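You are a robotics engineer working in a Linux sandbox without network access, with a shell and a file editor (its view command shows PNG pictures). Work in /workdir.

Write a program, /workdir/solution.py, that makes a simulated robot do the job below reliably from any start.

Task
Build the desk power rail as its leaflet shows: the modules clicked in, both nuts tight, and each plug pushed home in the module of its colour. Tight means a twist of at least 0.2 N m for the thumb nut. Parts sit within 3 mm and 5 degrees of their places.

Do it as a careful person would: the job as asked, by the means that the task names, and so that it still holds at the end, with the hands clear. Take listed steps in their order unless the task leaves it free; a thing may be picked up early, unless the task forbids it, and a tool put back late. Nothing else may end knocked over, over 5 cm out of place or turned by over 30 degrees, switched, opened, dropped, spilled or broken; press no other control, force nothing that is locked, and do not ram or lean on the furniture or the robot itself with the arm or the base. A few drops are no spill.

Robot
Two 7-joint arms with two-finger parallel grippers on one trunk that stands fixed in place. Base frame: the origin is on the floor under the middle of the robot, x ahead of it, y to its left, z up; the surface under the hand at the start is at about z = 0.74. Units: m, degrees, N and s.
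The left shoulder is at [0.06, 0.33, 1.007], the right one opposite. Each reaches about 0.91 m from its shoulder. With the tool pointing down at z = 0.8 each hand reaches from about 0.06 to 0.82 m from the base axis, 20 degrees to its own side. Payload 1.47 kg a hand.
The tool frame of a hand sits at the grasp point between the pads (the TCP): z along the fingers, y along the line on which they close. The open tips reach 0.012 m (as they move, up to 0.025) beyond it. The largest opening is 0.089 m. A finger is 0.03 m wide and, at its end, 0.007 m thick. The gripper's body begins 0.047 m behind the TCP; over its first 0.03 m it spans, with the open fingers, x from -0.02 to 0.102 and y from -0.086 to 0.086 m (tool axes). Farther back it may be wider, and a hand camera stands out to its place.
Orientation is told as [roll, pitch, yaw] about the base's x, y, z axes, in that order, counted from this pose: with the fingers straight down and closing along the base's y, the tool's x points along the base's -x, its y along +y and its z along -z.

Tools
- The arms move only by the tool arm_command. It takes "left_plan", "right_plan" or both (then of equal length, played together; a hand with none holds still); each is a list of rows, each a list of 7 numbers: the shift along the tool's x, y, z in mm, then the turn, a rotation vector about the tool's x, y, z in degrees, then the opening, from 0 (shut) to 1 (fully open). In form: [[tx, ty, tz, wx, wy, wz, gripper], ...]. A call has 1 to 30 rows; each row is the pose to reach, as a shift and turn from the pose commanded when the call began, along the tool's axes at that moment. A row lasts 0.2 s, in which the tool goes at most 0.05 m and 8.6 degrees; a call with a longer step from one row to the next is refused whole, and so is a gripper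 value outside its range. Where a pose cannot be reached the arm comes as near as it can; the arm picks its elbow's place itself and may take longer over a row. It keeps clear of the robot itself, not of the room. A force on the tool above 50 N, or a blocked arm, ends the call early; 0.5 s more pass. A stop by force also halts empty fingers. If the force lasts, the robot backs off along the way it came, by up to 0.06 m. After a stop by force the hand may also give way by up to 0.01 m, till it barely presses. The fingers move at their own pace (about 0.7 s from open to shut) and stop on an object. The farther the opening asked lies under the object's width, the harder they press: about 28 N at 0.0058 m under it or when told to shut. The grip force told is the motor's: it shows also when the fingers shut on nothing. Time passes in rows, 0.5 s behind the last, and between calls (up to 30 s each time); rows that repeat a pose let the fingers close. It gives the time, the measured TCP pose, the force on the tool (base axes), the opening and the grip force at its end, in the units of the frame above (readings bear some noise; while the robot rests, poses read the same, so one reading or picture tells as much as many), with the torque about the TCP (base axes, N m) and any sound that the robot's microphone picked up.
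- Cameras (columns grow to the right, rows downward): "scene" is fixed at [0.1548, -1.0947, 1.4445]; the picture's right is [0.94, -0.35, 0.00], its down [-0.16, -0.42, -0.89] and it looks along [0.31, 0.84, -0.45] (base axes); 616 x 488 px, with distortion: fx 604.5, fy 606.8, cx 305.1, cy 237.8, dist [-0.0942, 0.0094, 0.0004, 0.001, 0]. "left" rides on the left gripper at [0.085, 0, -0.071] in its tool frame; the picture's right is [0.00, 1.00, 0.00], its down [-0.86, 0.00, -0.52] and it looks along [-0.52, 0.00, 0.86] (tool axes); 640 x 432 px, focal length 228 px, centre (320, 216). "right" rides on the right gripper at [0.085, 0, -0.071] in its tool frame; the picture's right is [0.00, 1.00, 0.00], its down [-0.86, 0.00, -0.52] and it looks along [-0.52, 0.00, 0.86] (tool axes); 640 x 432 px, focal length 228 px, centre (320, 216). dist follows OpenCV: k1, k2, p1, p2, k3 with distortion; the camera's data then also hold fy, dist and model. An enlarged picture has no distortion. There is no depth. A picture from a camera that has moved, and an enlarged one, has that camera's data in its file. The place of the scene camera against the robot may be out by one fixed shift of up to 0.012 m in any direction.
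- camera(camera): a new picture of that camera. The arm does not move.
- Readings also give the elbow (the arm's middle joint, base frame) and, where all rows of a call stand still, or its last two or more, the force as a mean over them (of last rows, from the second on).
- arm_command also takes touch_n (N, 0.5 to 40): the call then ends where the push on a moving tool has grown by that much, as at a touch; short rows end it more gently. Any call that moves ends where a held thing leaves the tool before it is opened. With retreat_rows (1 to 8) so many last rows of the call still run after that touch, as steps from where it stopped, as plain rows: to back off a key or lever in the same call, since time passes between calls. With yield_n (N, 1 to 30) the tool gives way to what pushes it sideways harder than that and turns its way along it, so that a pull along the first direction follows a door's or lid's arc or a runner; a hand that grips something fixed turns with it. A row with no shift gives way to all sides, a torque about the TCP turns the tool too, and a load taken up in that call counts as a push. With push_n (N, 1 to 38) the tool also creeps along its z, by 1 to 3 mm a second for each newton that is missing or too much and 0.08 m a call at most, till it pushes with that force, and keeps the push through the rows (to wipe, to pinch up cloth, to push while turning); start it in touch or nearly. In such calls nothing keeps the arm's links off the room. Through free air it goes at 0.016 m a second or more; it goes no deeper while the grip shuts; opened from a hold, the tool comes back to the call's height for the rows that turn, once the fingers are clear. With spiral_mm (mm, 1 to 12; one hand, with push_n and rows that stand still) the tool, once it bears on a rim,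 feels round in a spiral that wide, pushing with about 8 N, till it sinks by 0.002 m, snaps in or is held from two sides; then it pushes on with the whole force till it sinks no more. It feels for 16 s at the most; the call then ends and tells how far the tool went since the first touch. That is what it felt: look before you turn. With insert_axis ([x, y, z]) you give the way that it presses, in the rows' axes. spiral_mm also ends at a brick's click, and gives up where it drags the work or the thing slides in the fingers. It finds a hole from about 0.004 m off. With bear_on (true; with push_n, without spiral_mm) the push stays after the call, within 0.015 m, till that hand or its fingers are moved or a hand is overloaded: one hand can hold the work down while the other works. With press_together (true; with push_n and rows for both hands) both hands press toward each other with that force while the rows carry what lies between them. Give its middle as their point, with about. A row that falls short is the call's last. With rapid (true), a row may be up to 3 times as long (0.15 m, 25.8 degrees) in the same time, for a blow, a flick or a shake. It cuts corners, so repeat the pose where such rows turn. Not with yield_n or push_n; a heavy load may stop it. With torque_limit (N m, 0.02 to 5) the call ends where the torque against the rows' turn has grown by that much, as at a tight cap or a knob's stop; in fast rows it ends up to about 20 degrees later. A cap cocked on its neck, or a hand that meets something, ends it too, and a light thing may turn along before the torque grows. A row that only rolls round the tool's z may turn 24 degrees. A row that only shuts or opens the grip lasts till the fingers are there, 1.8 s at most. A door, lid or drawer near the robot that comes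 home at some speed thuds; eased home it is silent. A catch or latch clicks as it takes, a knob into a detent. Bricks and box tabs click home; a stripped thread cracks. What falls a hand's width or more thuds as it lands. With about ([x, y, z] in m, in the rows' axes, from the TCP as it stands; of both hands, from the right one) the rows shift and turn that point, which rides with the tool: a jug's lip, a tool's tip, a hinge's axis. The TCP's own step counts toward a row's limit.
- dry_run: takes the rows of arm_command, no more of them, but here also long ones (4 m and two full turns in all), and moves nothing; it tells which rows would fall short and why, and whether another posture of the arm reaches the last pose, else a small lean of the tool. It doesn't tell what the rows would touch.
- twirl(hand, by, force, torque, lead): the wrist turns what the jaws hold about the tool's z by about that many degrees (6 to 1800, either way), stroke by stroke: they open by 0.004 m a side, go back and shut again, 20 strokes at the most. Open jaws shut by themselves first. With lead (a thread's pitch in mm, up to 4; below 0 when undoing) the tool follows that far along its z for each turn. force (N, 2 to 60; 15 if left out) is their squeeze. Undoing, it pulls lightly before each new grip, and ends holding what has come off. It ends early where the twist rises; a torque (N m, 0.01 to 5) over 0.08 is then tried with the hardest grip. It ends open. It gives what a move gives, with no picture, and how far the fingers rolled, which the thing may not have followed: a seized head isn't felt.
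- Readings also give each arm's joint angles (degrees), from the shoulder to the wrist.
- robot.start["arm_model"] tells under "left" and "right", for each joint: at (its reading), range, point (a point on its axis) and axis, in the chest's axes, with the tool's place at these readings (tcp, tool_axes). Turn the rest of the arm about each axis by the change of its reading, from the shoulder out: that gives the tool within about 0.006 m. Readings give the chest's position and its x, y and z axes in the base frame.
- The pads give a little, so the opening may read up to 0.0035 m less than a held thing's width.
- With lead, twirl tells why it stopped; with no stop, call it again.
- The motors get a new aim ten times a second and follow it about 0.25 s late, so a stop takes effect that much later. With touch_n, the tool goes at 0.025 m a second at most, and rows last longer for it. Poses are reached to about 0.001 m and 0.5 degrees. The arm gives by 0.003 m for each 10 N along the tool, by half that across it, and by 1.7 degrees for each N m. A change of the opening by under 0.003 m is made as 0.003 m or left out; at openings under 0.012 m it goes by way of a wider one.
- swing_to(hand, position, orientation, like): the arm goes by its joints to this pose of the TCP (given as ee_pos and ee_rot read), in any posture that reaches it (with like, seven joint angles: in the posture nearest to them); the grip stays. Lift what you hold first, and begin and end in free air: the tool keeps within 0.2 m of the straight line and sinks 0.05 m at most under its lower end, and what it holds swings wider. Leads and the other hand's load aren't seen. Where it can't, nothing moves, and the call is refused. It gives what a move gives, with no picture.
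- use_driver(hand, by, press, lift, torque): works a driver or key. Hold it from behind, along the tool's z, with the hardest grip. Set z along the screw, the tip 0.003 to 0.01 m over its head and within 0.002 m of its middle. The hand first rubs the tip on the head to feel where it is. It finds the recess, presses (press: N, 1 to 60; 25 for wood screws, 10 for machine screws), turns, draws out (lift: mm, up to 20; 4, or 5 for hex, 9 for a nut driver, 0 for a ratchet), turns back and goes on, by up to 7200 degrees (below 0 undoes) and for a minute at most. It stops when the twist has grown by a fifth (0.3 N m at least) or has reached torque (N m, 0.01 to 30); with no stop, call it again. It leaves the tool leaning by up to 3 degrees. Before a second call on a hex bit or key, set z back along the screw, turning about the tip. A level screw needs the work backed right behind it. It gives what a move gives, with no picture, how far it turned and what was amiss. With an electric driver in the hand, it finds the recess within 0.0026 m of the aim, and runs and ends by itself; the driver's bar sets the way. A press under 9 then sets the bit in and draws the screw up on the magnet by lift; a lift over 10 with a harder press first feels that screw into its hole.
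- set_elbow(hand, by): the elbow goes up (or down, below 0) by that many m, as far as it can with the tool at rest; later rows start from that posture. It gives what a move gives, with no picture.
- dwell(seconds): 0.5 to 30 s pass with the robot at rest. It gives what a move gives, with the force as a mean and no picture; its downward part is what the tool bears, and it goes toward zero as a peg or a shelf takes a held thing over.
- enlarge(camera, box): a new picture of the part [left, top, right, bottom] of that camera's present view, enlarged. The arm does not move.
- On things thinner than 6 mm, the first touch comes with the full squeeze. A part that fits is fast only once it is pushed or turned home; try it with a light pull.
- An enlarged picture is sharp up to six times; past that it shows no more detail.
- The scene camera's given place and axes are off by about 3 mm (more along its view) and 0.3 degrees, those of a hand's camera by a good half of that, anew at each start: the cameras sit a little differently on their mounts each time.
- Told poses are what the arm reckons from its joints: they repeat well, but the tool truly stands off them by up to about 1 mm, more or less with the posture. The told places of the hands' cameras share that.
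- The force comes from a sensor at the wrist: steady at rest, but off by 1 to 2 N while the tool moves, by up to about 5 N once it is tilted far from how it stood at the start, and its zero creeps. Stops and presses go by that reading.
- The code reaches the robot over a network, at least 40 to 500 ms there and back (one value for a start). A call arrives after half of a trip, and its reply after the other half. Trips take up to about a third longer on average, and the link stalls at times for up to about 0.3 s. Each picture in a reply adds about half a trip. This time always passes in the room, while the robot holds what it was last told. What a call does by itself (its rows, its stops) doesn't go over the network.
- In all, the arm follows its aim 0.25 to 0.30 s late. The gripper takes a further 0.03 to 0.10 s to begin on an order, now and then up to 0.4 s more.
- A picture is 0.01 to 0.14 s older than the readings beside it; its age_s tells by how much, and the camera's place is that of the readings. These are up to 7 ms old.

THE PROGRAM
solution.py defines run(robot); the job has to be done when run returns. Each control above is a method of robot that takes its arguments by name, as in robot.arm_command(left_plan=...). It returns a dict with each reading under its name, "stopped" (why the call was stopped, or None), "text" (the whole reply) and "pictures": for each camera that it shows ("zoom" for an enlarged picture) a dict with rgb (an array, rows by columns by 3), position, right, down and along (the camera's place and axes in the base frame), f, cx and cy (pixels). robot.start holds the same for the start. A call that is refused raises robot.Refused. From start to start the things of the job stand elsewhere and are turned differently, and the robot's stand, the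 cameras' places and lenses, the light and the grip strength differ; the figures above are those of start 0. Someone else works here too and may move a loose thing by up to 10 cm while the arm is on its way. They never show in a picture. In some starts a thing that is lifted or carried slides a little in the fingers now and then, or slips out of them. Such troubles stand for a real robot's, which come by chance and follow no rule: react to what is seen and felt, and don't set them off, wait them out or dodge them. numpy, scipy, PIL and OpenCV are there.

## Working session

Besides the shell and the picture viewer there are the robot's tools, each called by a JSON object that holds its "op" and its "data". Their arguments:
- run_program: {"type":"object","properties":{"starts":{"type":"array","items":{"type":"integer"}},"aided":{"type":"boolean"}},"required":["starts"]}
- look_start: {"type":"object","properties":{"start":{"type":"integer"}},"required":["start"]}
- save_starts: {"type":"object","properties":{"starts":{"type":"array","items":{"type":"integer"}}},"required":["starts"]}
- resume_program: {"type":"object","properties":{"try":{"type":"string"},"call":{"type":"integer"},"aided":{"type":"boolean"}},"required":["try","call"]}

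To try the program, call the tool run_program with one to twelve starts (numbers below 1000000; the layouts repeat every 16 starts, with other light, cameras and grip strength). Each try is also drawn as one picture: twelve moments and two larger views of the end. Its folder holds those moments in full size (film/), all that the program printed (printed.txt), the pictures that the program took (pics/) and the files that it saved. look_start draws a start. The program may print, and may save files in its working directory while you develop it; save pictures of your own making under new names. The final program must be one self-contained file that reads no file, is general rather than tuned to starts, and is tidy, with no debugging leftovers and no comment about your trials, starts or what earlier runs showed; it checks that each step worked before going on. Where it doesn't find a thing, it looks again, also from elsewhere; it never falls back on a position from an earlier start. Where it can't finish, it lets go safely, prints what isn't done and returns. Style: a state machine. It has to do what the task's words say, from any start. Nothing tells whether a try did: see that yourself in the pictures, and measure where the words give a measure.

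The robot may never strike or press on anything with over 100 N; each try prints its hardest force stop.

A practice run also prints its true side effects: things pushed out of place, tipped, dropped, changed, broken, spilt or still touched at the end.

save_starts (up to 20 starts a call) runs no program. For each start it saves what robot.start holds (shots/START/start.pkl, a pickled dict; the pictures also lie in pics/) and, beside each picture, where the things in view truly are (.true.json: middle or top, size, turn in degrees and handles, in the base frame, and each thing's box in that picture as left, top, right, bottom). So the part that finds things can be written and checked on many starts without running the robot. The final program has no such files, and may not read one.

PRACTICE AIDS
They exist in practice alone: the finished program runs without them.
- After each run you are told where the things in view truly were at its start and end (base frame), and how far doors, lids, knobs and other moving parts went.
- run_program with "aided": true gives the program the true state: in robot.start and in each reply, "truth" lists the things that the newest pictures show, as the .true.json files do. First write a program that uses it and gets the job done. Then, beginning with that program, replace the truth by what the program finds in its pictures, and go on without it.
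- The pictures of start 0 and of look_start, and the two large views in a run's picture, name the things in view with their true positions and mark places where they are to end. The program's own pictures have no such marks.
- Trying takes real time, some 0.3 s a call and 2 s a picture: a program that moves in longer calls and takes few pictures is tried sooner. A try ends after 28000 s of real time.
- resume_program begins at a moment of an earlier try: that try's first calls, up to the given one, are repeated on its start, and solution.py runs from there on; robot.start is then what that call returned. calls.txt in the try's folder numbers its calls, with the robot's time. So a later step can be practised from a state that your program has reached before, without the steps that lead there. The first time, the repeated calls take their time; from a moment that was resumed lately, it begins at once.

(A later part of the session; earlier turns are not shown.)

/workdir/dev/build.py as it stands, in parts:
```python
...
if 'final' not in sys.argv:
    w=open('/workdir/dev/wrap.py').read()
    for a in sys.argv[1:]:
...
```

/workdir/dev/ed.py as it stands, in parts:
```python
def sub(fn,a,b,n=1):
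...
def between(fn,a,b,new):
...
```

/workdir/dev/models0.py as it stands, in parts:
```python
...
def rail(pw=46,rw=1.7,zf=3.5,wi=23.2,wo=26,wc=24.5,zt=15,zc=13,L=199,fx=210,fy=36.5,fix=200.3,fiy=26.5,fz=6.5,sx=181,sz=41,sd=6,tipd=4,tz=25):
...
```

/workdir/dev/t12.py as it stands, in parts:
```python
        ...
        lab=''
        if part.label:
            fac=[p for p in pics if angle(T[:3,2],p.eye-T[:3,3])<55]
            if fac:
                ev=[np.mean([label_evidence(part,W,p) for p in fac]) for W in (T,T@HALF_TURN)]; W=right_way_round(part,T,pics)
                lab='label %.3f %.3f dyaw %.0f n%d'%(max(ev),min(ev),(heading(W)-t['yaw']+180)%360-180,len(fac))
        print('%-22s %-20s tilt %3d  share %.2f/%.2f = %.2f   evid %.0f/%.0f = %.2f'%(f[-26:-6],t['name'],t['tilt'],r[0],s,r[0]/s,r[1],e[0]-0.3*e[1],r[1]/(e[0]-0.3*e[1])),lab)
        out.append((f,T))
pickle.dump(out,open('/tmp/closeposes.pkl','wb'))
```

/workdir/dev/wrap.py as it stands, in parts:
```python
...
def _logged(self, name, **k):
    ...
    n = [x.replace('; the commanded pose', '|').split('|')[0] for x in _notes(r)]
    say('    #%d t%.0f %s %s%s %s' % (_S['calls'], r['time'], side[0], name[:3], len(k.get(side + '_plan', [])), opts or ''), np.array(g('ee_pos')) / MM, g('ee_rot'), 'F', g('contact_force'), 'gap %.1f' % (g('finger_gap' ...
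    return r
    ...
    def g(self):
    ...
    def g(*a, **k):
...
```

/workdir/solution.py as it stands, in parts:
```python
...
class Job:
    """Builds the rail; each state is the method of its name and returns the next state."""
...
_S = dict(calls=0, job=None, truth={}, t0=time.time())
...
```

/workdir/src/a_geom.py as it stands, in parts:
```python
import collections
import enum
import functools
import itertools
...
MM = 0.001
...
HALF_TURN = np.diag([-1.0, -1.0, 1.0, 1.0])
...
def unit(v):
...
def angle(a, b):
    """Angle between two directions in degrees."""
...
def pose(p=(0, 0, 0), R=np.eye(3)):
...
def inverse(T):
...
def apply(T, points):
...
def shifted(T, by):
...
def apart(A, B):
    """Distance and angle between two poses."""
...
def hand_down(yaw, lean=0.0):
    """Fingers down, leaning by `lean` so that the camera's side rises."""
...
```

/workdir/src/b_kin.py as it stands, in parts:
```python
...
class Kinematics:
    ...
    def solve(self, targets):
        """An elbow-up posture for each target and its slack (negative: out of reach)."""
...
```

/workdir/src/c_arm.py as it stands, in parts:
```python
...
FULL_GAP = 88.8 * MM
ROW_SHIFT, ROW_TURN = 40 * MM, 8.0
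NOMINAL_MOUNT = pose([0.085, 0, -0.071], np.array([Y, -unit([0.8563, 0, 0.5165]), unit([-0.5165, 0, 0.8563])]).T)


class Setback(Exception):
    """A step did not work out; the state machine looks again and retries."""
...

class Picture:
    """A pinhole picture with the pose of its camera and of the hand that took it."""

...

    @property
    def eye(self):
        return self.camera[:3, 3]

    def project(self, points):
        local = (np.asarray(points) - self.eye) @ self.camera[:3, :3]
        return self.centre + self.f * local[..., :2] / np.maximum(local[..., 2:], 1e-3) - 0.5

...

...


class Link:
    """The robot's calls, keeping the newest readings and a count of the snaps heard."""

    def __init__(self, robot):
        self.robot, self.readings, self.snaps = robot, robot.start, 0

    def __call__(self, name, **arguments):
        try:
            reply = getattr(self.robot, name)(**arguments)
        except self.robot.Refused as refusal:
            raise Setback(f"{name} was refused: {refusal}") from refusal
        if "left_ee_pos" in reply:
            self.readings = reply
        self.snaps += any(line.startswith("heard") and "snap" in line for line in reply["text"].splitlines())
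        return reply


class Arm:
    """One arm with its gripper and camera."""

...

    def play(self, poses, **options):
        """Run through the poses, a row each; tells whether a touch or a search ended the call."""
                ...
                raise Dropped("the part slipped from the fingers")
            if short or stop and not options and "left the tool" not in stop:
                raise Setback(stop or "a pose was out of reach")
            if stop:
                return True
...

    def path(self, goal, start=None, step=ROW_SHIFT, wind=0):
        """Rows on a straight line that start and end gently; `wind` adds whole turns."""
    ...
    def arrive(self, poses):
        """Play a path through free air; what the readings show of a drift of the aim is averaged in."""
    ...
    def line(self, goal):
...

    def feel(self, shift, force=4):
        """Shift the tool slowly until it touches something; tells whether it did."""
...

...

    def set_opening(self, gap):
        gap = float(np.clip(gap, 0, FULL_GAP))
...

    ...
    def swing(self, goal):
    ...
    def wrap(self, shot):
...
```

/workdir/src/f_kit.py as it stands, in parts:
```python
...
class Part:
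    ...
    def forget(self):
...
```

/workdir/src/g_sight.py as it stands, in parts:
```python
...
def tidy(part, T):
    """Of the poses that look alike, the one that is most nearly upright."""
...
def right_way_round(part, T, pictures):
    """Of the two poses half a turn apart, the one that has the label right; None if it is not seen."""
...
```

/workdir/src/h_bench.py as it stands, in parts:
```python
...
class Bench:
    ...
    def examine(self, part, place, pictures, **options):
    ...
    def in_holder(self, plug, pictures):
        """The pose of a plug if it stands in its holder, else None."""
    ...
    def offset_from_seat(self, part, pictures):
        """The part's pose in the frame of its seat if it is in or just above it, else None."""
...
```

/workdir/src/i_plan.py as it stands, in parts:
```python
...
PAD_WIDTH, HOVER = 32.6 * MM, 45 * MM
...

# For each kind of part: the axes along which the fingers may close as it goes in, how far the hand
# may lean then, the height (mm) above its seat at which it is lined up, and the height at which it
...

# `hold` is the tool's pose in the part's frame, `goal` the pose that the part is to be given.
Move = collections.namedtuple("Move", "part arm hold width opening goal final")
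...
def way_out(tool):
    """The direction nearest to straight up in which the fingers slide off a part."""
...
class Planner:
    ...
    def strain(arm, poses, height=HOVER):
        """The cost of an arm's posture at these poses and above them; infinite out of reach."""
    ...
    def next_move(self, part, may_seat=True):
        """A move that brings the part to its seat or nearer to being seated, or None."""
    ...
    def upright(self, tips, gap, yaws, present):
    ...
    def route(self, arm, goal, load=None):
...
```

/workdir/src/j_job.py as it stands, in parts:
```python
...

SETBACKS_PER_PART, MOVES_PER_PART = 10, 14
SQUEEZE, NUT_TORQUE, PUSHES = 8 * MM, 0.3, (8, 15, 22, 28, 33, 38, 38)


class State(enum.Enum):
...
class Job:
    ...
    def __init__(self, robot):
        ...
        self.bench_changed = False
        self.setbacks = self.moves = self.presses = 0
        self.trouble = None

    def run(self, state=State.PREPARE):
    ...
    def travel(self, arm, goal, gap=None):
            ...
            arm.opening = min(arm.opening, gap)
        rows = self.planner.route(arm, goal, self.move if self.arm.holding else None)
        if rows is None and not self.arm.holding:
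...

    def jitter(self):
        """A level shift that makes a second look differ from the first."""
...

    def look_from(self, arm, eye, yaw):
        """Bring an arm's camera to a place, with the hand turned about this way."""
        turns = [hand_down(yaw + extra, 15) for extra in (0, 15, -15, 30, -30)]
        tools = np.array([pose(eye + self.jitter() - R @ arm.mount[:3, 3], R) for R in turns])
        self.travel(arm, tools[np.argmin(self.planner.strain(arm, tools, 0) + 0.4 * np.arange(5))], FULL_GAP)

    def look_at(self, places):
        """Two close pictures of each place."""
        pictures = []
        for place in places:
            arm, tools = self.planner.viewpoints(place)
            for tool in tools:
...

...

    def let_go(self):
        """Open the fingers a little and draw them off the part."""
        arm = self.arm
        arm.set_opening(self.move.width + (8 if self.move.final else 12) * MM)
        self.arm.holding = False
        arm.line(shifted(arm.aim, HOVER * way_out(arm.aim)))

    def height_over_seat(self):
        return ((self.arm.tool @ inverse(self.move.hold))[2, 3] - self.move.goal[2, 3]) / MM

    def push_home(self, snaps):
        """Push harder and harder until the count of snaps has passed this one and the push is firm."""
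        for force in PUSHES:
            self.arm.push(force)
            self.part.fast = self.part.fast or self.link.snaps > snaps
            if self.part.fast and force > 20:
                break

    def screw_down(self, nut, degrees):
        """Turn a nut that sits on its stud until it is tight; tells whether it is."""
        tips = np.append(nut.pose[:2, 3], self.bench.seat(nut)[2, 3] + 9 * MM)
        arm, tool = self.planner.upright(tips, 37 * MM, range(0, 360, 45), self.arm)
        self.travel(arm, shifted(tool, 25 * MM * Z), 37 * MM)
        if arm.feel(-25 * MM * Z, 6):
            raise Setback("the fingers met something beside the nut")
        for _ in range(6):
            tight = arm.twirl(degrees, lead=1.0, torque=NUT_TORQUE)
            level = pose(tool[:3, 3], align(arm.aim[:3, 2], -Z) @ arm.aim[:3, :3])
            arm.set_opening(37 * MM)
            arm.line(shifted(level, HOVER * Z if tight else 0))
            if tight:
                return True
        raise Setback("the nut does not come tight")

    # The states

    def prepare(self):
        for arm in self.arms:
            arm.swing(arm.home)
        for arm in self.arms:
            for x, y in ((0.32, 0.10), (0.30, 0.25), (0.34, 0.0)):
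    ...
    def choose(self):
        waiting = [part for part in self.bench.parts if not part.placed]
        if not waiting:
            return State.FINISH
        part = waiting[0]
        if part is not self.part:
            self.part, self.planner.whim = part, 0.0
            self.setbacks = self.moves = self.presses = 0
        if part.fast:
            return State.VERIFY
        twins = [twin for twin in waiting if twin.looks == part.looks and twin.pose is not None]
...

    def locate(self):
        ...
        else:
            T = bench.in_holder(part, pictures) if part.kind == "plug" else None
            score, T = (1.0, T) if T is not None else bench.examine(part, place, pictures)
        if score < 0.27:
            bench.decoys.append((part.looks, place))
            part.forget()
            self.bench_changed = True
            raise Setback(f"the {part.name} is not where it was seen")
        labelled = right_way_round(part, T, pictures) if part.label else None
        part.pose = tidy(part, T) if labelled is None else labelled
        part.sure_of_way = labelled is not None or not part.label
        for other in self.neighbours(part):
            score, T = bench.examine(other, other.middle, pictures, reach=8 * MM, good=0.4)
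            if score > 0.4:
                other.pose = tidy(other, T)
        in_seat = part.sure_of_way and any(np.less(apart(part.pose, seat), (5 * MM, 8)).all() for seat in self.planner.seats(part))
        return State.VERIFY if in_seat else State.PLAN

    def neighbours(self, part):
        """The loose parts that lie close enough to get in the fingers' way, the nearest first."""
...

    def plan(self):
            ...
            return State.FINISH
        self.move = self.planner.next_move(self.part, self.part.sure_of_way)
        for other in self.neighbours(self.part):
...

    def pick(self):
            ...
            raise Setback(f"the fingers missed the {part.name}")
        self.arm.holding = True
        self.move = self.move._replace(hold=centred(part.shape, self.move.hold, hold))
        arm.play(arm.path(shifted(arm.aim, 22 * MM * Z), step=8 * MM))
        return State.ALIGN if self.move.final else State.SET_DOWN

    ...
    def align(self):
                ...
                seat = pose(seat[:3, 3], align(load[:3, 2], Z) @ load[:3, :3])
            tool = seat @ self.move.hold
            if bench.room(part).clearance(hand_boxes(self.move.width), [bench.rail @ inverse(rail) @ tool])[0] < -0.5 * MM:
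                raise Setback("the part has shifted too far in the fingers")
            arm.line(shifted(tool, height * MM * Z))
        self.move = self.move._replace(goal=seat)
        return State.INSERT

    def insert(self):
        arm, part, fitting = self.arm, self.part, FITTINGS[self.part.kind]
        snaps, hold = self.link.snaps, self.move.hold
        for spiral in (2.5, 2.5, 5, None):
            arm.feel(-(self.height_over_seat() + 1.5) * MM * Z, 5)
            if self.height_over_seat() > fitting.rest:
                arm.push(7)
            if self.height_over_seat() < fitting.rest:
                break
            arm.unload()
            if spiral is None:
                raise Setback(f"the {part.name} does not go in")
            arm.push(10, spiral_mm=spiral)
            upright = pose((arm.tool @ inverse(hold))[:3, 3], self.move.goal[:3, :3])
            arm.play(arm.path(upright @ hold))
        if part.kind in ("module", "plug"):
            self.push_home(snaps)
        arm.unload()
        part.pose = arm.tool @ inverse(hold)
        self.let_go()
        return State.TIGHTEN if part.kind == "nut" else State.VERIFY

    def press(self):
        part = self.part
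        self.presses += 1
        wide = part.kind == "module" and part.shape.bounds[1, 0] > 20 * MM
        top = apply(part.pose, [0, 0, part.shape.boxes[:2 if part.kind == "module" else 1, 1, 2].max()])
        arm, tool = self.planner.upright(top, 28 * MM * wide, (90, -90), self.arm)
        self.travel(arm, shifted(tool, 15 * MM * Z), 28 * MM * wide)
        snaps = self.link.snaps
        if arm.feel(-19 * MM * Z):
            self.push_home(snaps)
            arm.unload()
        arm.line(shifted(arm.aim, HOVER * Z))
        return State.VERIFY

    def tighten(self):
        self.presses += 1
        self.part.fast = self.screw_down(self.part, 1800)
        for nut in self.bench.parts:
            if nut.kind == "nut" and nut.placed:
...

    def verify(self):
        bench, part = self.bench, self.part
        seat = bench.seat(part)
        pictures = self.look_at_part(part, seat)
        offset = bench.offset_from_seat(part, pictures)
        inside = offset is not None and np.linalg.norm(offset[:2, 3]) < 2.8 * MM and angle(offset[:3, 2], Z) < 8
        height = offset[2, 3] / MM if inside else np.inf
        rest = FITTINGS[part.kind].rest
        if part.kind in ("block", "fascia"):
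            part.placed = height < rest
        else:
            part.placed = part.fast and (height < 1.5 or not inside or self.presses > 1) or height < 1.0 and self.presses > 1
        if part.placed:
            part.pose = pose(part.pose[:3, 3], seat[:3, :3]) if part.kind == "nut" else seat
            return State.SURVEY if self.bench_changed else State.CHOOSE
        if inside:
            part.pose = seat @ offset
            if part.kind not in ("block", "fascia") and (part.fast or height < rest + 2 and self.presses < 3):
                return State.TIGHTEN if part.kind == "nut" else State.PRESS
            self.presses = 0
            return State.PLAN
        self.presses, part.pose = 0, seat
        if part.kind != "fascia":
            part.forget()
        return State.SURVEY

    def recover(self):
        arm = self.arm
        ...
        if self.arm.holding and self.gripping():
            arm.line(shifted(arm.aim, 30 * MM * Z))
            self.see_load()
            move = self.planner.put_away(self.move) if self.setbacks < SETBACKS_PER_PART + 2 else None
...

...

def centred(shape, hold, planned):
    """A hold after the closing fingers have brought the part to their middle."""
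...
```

```bash
cd /workdir && cat > /tmp/e1.py <<'EOF'
import sys; sys.path.insert(0,'/workdir/dev')
from ed import *
# ---- arm
sub('src/a_geom.py','import collections\n','import collections\nimport contextlib\n')
sub('src/c_arm.py','ROW_SHIFT, ROW_TURN = 40 * MM, 8.0\n','ROW_SHIFT, ROW_TURN = 40 * MM, 8.0\nGIVE_PER_NEWTON = np.array([0.2, 0.2, 0.65]) * MM\n')
sub('src/c_arm.py','''class Picture:''','''class OutOfReach(Setback):
    """The arm fell short of a pose."""


class Picture:''')
between('src/c_arm.py','class Link:','class Arm:','''class Link:
    """The robot's calls, keeping the newest readings and whether a snap has been heard."""

    def __init__(self, robot):
        self.robot, self.readings, self.snapped = robot, robot.start, False

    def __call__(self, name, **arguments):
        try:
            reply = getattr(self.robot, name)(**arguments)
        except self.robot.Refused as refusal:
            raise Setback(f"{name} was refused: {refusal}") from refusal
        if "left_ee_pos" in reply:
            self.readings = reply
        self.snapped |= any(line.startswith("heard") and "snap" in line for line in reply["text"].splitlines())
        return reply


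''')
sub('src/c_arm.py','''    def play(self''','''    @property
    def awry(self):
        """Whether the arm has drifted far from its elbow-up posture."""
        q, slack = self.chain.solve([self.aim])
        return slack[0] > 0 and np.degrees(np.abs(q[0] - self.joints))[[2, 4]].max() > 60

    def play(self''')
sub('src/c_arm.py','''            if short or stop and not options and "left the tool" not in stop:
                raise Setback(stop or "a pose was out of reach")
''','''            if stop and not options and "left the tool" not in stop or "passed its limit" in stop:
                raise Setback(stop)
            if short:
                raise OutOfReach("a pose was out of reach")
''')
between('src/c_arm.py','    def feel(','    def set_opening','''    def withdraw(self, shift):
        """Move off by a shift, or by as much of it as is in reach."""
        with contextlib.suppress(OutOfReach):
            self.line(shifted(self.aim, shift))

    def feel(self, shift, force=4):
        """Shift the tool slowly until it touches something; tells whether it did."""
        return self.play(self.path(shifted(self.aim, shift), step=5 * MM), touch_n=force)

    def push(self, force, **search):
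        """Bear straight down with this force, easing off what presses sideways."""
        eased = self.aim if search else shifted(self.aim, self.force * [1, 1, 0] * GIVE_PER_NEWTON)
        self.play([eased] * 5, push_n=force, insert_axis=(self.aim[:3, :3].T @ -Z).tolist(), **search)
        self.aim = pose(self.tool[:3, 3] - self.force * GIVE_PER_NEWTON, (self.tool if search else self.aim)[:3, :3])
        self.arrivals = 0

    def unload(self):
        self.push(2)

''')
# ---- plan
between('src/i_plan.py','# For each kind of part','# `hold` is','''# For each kind of part: the axes along which the fingers may close as it goes in, how far the hand may
# lean then, and the heights (mm) above its seat at which it is lined up, under which its lowest point has
# found the way in, and under which it is home.
Fitting = collections.namedtuple("Fitting", "axes lean entry inside home")
FITTINGS = {"module": Fitting("y", 16, 32, 10.5, 1.8), "block": Fitting("xy", 21, 42, 6, 5),
            "fascia": Fitting("y", 11, 29, 2.2, 2.2), "nut": Fitting("xy", 26, 17, 8.5, 1.8),
            "plug": Fitting("xy", 61, 21, -1.5, 2.2)}

''')
# ---- job
J='src/j_job.py'
sub(J,'''SETBACKS_PER_PART, MOVES_PER_PART = 10, 14
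SQUEEZE, NUT_TORQUE, PUSHES = 8 * MM, 0.3, (8, 15, 22, 28, 33, 38, 38)
''','''SETBACKS_PER_PART, MOVES_PER_PART, TRIES_PER_MOVE = 10, 14, 4
SQUEEZE, NUT_TORQUE, FIRM_PUSHES = 8 * MM, 0.3, (22, 28, 33, 38, 38)
SNAPPING = ("module", "plug")
''')
sub(J,'''        self.setbacks = self.moves = self.presses = 0
        self.trouble = None
''','''        self.setbacks = self.moves = self.tries = self.presses = 0
        self.bias, self.seat, self.trouble = 0.0, None, None
''')
between(J,'        rows = self.planner.route(arm, goal, self.move if','    def jitter','''        load = self.move if arm.holding else None
        rows = None if arm.awry and not load else self.planner.route(arm, goal, load)
        if rows is None:
            arm.withdraw(max(0.96 - arm.aim[2, 3], 0.01) * Z)
            arm.withdraw(min(0.5 - arm.aim[0, 3], -0.01) * X)
            arm.swing(arm.home)
            rows = self.planner.route(arm, goal, load)
        if rows is None:
            raise Setback("there is no way to the pose")
        arm.arrive(rows)
        if gap is not None:
            arm.set_opening(gap)

''')
between(J,'    def look_from','    def look_at(','''    def look_from(self, arm, eye, yaw):
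        """Bring an arm's camera as near to a place as it reaches, with the hand turned about this way."""
        eye, tools, costs = eye + self.jitter(), [], []
        inward = unit((arm.chain.shoulder - eye) * [1, 1, 0])
        for extra, back in itertools.product((0, 15, -15, 30, -30), (0, 0.04, 0.08, 0.12)):
            R = hand_down(yaw + extra, 15)
            tools.append(pose(eye + back * inward - R @ arm.mount[:3, 3], R))
            costs.append(abs(extra) / 25 + 12 * back)
        self.travel(arm, tools[np.argmin(self.planner.strain(arm, np.array(tools), 0) + costs)], FULL_GAP)

''')
between(J,'    def let_go','    def screw_down','''    def let_go(self):
        """Open the fingers a little and draw them off the part."""
        arm = self.arm
        arm.holding = False
        arm.set_opening(self.move.width + (8 if self.move.final else 12) * MM)
        arm.withdraw(HOVER * way_out(arm.aim))

    def height_over_seat(self):
        return ((self.arm.tool @ inverse(self.move.hold))[2, 3] - self.seat[2, 3]) / MM

    def inside(self, height):
        """Whether the part has found its way in, at this height (mm) over its seat."""
        return height + self.part.shape.bounds[0, 2] / MM < FITTINGS[self.part.kind].inside

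    def snapped(self):
        """Whether the part has been heard to snap in since it was taken up."""
        self.part.fast |= self.link.snapped and self.part.kind in SNAPPING
        return self.part.fast

    def sink(self):
        """Lower the part until it bears on something; tells whether it has found its way in."""
        for _ in range(3):
            self.arm.feel(-(self.height_over_seat() + 1.5) * MM * Z, 5)
            if self.inside(self.height_over_seat()):
                return True
            self.arm.push(8)
            if self.arm.force[2] > 6:
                break
        return self.inside(self.height_over_seat())

    def back_out(self, bias):
        """Lift the part off its seat, to be lined up anew and this much (mm) farther along the rail."""
        self.arm.unload()
        self.tries, self.bias = self.tries + 1, self.bias + bias
        if self.tries >= TRIES_PER_MOVE:
            raise Setback(f"the {self.part.name} does not go in")
        if self.part.kind == "plug" and not self.part.sure_of_way:
            self.move = self.move._replace(hold=HALF_TURN @ self.move.hold)
        rise = FITTINGS[self.part.kind].entry + 16 - self.height_over_seat()
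        self.arm.play(self.arm.path(shifted(self.arm.aim, rise * MM * Z), step=8 * MM))
        return State.ALIGN

''')
sub(J,'''            arm.line(shifted(level, HOVER * Z if tight else 0))
''','''            arm.line(shifted(level, HOVER * Z if tight else 0))
''')
sub(J,'''            self.part, self.planner.whim = part, 0.0
            self.setbacks = self.moves = self.presses = 0
        if part.fast:
''','''            self.part, self.planner.whim, self.link.snapped = part, 0.0, False
            self.setbacks = self.moves = self.presses = 0
        if self.snapped():
''')
sub(J,'''        if not waiting:
            return State.FINISH
        part = waiting[0]''','''        if not waiting:
            return State.FINISH
        part = waiting[0]''')
between(J,'''        else:
            T = bench.in_holder(part, pictures) if''','        if score < 0.27','''        else:
            T = bench.in_holder(part, pictures) if part.kind == "plug" else None
            part.sure_of_way = T is not None
            score, T = (1.0, T) if T is not None else bench.examine(part, place, pictures)
''')
between(J,'        labelled = right_way_round','        for other in self.neighbours(part):\n            score','''        if part.label:
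            labelled = right_way_round(part, T, pictures)
            part.sure_of_way, T = labelled is not None, T if labelled is None else labelled
        elif part.kind == "plug":
            T = min(T, T @ HALF_TURN, key=lambda way: apart(way, part.pose)[1])
        part.pose = tidy(part, T)
''')
between(J,'        in_seat = part.sure_of_way','    def neighbours','''        return State.PLAN

''')
sub(J,'self.planner.next_move(self.part, self.part.sure_of_way)','self.planner.next_move(self.part, self.part.sure_of_way or not self.part.label)')
sub(J,'''        self.arm.holding = True
        self.move = self.move._replace(hold=centred(part.shape, self.move.hold, hold))
''','''        arm.holding, self.tries, self.bias = True, 0, 0.4 * (part.kind == "module")
        self.move = self.move._replace(hold=centred(self.move.hold, hold))
''')
sub(J,'def centred(shape, hold, planned)','def centred(hold, planned)')
sub(J,'''            tool = seat @ self.move.hold
''','''            tool = shifted(seat, self.bias * MM * rail[:3, 0]) @ self.move.hold
''')
sub(J,'''        self.move = self.move._replace(goal=seat)
''','''        self.seat = seat
''')
between(J,'    def insert(self)','    def tighten','''    def insert(self):
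        arm, part, hold = self.arm, self.part, self.move.hold
        spirals = [] if part.kind == "module" else [2.5, 5]
        while not self.sink():
            if not spirals:
                return self.back_out(1.0 * (part.kind == "module"))
            arm.push(10, spiral_mm=spirals.pop(0))
            arm.play(arm.path(pose((arm.tool @ inverse(hold))[:3, 3], self.seat[:3, :3]) @ hold))
        if part.kind in SNAPPING:
            arm.push(8)
            arm.push(15)
            floor = 2.5 if part.kind == "module" else -2.0
            aground = self.height_over_seat() < floor
            for force in FIRM_PUSHES:
                arm.push(force)
                if self.snapped() or self.height_over_seat() < floor:
                    break
            if part.kind == "module" and not part.fast and (aground or self.height_over_seat() > 6):
                return self.back_out(-1.2 * aground)
        arm.unload()
        part.pose = arm.tool @ inverse(hold)
        self.let_go()
        return State.TIGHTEN if part.kind == "nut" else State.VERIFY

    def press(self):
        part = self.part
        self.presses += 1
        wide = part.kind == "module" and part.shape.bounds[1, 0] > 20 * MM
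        top = apply(part.pose, [0, 0, part.shape.boxes[:2 if part.kind == "module" else 1, 1, 2].max()])
        arm, tool = self.planner.upright(top, 28 * MM * wide, (90, -90), self.arm)
        self.travel(arm, shifted(tool, 15 * MM * Z), 28 * MM * wide)
        if arm.feel(-19 * MM * Z):
            for force in (10, *FIRM_PUSHES):
                arm.push(force)
                if self.snapped() and force > 25:
                    break
            arm.unload()
        arm.withdraw(HOVER * Z)
        return State.VERIFY

''')
between(J,'    def verify(self)','    def recover','''    def verify(self):
        bench, part = self.bench, self.part
        offset = bench.offset_from_seat(part, self.look_at_part(part, bench.seat(part)))
        seat, fast = bench.seat(part), self.snapped()
        straight = offset is not None and np.linalg.norm(offset[:2, 3]) < 2.8 * MM and angle(offset[:3, 2], Z) < 4.5
        height = offset[2, 3] / MM if straight else np.inf
        home = height < FITTINGS[part.kind].home
        if part.kind in ("block", "fascia"):
            part.placed = home
        else:
            pressed_twice = self.presses > 1
            part.placed = (home or offset is None or pressed_twice) if fast else pressed_twice and height < 0.8
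        if part.placed:
            part.pose = pose(part.pose[:3, 3], seat[:3, :3]) if part.kind == "nut" else seat
            return State.SURVEY if self.bench_changed else State.CHOOSE
        part.pose = seat if offset is None else seat @ offset
        if part.kind not in ("block", "fascia") and (fast or self.inside(height) and self.presses < 2):
            return State.TIGHTEN if part.kind == "nut" else State.PRESS
        self.presses = 0
        if offset is None and part.kind != "fascia":
            part.forget()
        return State.SURVEY if offset is None else State.LOCATE

''')
sub(J,'''            arm.line(shifted(arm.aim, 30 * MM * Z))
            self.see_load()''','''            if self.move.final and self.snapped():
                self.let_go()
                return State.VERIFY
            arm.withdraw(30 * MM * Z)
            self.see_load()''')
sub(J,'''            arm.line(shifted(arm.aim, HOVER * way_out(arm.aim)))
        if self.setbacks >=''','''            arm.withdraw(HOVER * way_out(arm.aim))
        if self.setbacks >=''')
# dev log: joints
sub('dev/wrap.py',"'gap %.1f' % (g('finger_gap') / MM), n or '')","'gap %.1f' % (g('finger_gap') / MM), 'J', np.round(g('joint angles')).astype(int).tolist(), n or '')")
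EOF
python3 /tmp/e1.py && python3 dev/build.py && cat dev/seg.py dev/ins.py dev/summ.py; ls runs/012_start34 | grep INSERT
```

```text
import sys,re
d,a,b=sys.argv[1],int(sys.argv[2]),int(sys.argv[3]); c=0
import glob
for l in open(glob.glob('/workdir/runs/%s*/log.txt'%d)[0]):
    m=re.match(r'\s+#(\d+)',l)
    if m: c=int(m[1])
    if a<=c<=b and not l.endswith(' picture\n'):
        l=re.sub(r"stopped in row (\d+) \(\w+ hand\): ",r'STOP\1 ',l).replace('the force on the tool changed by as much as was asked','touch').replace('it sank and bears again, or is held from two sides','sank').replace("tool went since the first touch",'went').replace("'push_n'",'P').replace("'touch_n'",'T').replace("'spiral_mm'",'S').replace(', ',',')
        print(re.sub(' +',' ',l.rstrip())[:230])
import sys,glob,re
for d in sorted(glob.glob('/workdir/runs/%s*/'%sys.argv[1])):
    print(d); cur=None
    for l in open(d+'log.txt'):
        m=re.match(r'([A-Z_]+) (.*?)\s+call (\d+)',l)
        if m:
            if cur: print('  ',cur[:330])
            cur=f'{m[2][:12]:12}@{m[3]} ' if m[1]=='INSERT' and (len(sys.argv)<3 or any(a in m[2] for a in sys.argv[2:])) else None; h0=None; p0=None
            continue
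        mm=re.match(r'\s+#(\d+) t\d+ \w (\w+) (\{.*?\})? ?\[\s*([-\d.]+)\s+([-\d.]+)\s+([-\d.]+)\s*\]',l)
        if not cur:
            if mm: zs=float(mm[6])
            continue
        if 'height_over_seat' in l and h0 is None: h0=float(l.split()[-1]); continue
        m=re.match(r'\s+#(\d+) t\d+ \w (\w+) (\{.*?\})? ?\[\s*([-\d.]+)\s+([-\d.]+)\s+([-\d.]+)\s*\].*F \[(.*?)\] gap ([\d.]+)',l)
        if m:
            p=[float(m[i]) for i in (4,5,6)]
            if p0 is None: p0=None
            o=m[3] or ''
            k='S' if 'spiral' in o else 'P'+re.search(r"push_n': ([\d.]+)",o)[1] if 'push_n' in o else 'T' if 'touch' in o else None
            if k and zs is not None: cur+=f"{k}:{p[2]-zs+h0:.1f}{'*' if 'snap' in l else ''} "
        if False: pass
    
import sys,glob,re
for d in sorted(glob.glob('/workdir/runs/%s_*/'%sys.argv[1])):
    L=open(d+'log.txt').read().split('\n'); out=[]; call=0; last=None
    for l in L:
        m=re.match(r'([A-Z_]+) (.*?)\s+call (\d+) t(\d+) real (\d+)',l)
        if m:
            call=m[3]; last=m
            if m[1] in('PRESS','SURVEY','PREPARE') and int(call)>30: out.append(f'{m[1]}:{m[2][:12]}@{call}')
        if 'SETBACK' in l: out.append(f'\n   !{call}'+l[11:110])
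        if 'spiral' in l: out.append('sp:%s@%s'%(last[2][:10],l.split()[0]))
        for w in ('pop','thud','crack','above 50','blocked','out of reach','too high','exceed'):
            if w in l and l.startswith('    #'): out.append(f'<{w}{l.split()[0]}>')
        if l.startswith(('END','Traceback')): out.append('\n   '+l[:200])
    print(d[14:-1],'t',last[4],'real',last[5],' '.join(out))
s0053_INSERT.pkl
s0092_INSERT.pkl
s0136_INSERT.pkl
s0169_INSERT.pkl
s0221_INSERT.pkl
s0268_INSERT.pkl
s0317_INSERT.pkl
s0370_INSERT.pkl
s0467_INSERT.pkl
s0518_INSERT.pkl
s0555_INSERT.pkl
s0575_INSERT.pkl
s0605_INSERT.pkl
s0636_INSERT.pkl
s0704_INSERT.pkl
s0742_INSERT.pkl
s0787_INSERT.pkl
s0822_INSERT.pkl
s0899_INSERT.pkl
s0929_INSERT.pkl
```

```bash
cd /workdir && cat > dev/x_short.py <<'EOF'

_r0 = _restore
def _restore(job, s):
    st = _r0(job, s)
    if job.seat is None and job.move is not None: job.seat = job.move.goal
    _S['limit'] = s['calls'] + 125
    return st
_ch = Job.choose
def _choose(self):
    if _S['calls'] > _S.get('limit', 1e9): return State.FINISH
    return _ch(self)
Job.choose = _choose
EOF
ls runs/012_start33 | grep INSERT | head -3; python3 dev/build.py runs/012_start33/s0053_INSERT.pkl dev/x_short.py; python3 -m pyflakes solution.py 2>/dev/null | head
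```

```text
s0053_INSERT.pkl
s0092_INSERT.pkl
s0125_INSERT.pkl
resume at call 53 INSERT
```

{"op": "resume_program", "data": {"try": "012_start33", "call": 53, "aided": true}}

```text
start 33: the program ran to its end; ended at 445 s after 136 calls; force stops 0; side effects: none; picture: runs/013_start33/film.png
truly, at the start (base frame, m): end block middle [0.75, -0.197, 0.769], turned -22.0 degrees; end block middle [0.731, -0.086, 0.769], turned 47.0 degrees; rail fascia middle [0.625, -0.085, 0.763], turned -90.0 degrees; switch module middle [0.597, 0.241, 0.774], turned 164.0 degrees; white socket module middle [0.671, 0.301, 0.772], turned 81.0 degrees; white socket module middle [0.458, 0.118, 0.772], turned 167.0 degrees; red socket module middle [0.696, -0.011, 0.772], turned -45.0 degrees; blank module middle [0.458, -0.411, 0.769], turned 171.0 degrees; usb module middle [0.747, -0.513, 0.754], turned -113.0 degrees; phone module middle [0.417, -0.358, 0.754], turned -150.0 degrees; network module middle [0.51, -0.34, 0.772], turned -90.0 degrees; audio module middle [0.509, -0.452, 0.769], turned 179.0 degrees; video module middle [0.733, -0.345, 0.769], turned -57.0 degrees; thumb nut middle [0.65, -0.389, 0.765], turned -40.0 degrees; thumb nut middle [0.664, -0.468, 0.765], turned 21.0 degrees; red charger middle [0.71, 0.215, 0.787], turned -90.0 degrees
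truly, at the end (base frame, m): end block middle [0.75, -0.197, 0.769], turned -22.0 degrees; end block middle [0.731, -0.086, 0.769], turned 47.0 degrees; rail fascia middle [0.625, -0.085, 0.763], turned -90.0 degrees; switch module middle [0.529, 0.053, 0.78], turned -90.0 degrees; white socket module middle [0.529, 0.007, 0.778], turned 90.0 degrees; white socket module middle [0.529, -0.04, 0.778], turned -90.0 degrees; red socket module middle [0.582, -0.057, 0.783], turned -89.0 degrees; blank module middle [0.458, -0.411, 0.769], turned 171.0 degrees; usb module middle [0.747, -0.513, 0.754], turned -113.0 degrees; phone module middle [0.417, -0.358, 0.754], turned -150.0 degrees; network module middle [0.51, -0.34, 0.772], turned -90.0 degrees; audio module middle [0.509, -0.452, 0.769], turned -178.0 degrees; video module middle [0.733, -0.345, 0.769], turned -61.0 degrees; thumb nut middle [0.65, -0.389, 0.765], turned -40.0 degrees; thumb nut middle [0.664, -0.468, 0.765], turned 21.0 degrees; red charger middle [0.71, 0.215, 0.787], turned -90.0 degrees
Not done (could not take the part: the red socket module has moved): red socket module, blank module, usb module, phone module, network module, audio module, video module, first end block, second end block, fascia, first thumb nut, second thumb nut, red charger, usb stick, network tester, video stick.
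```

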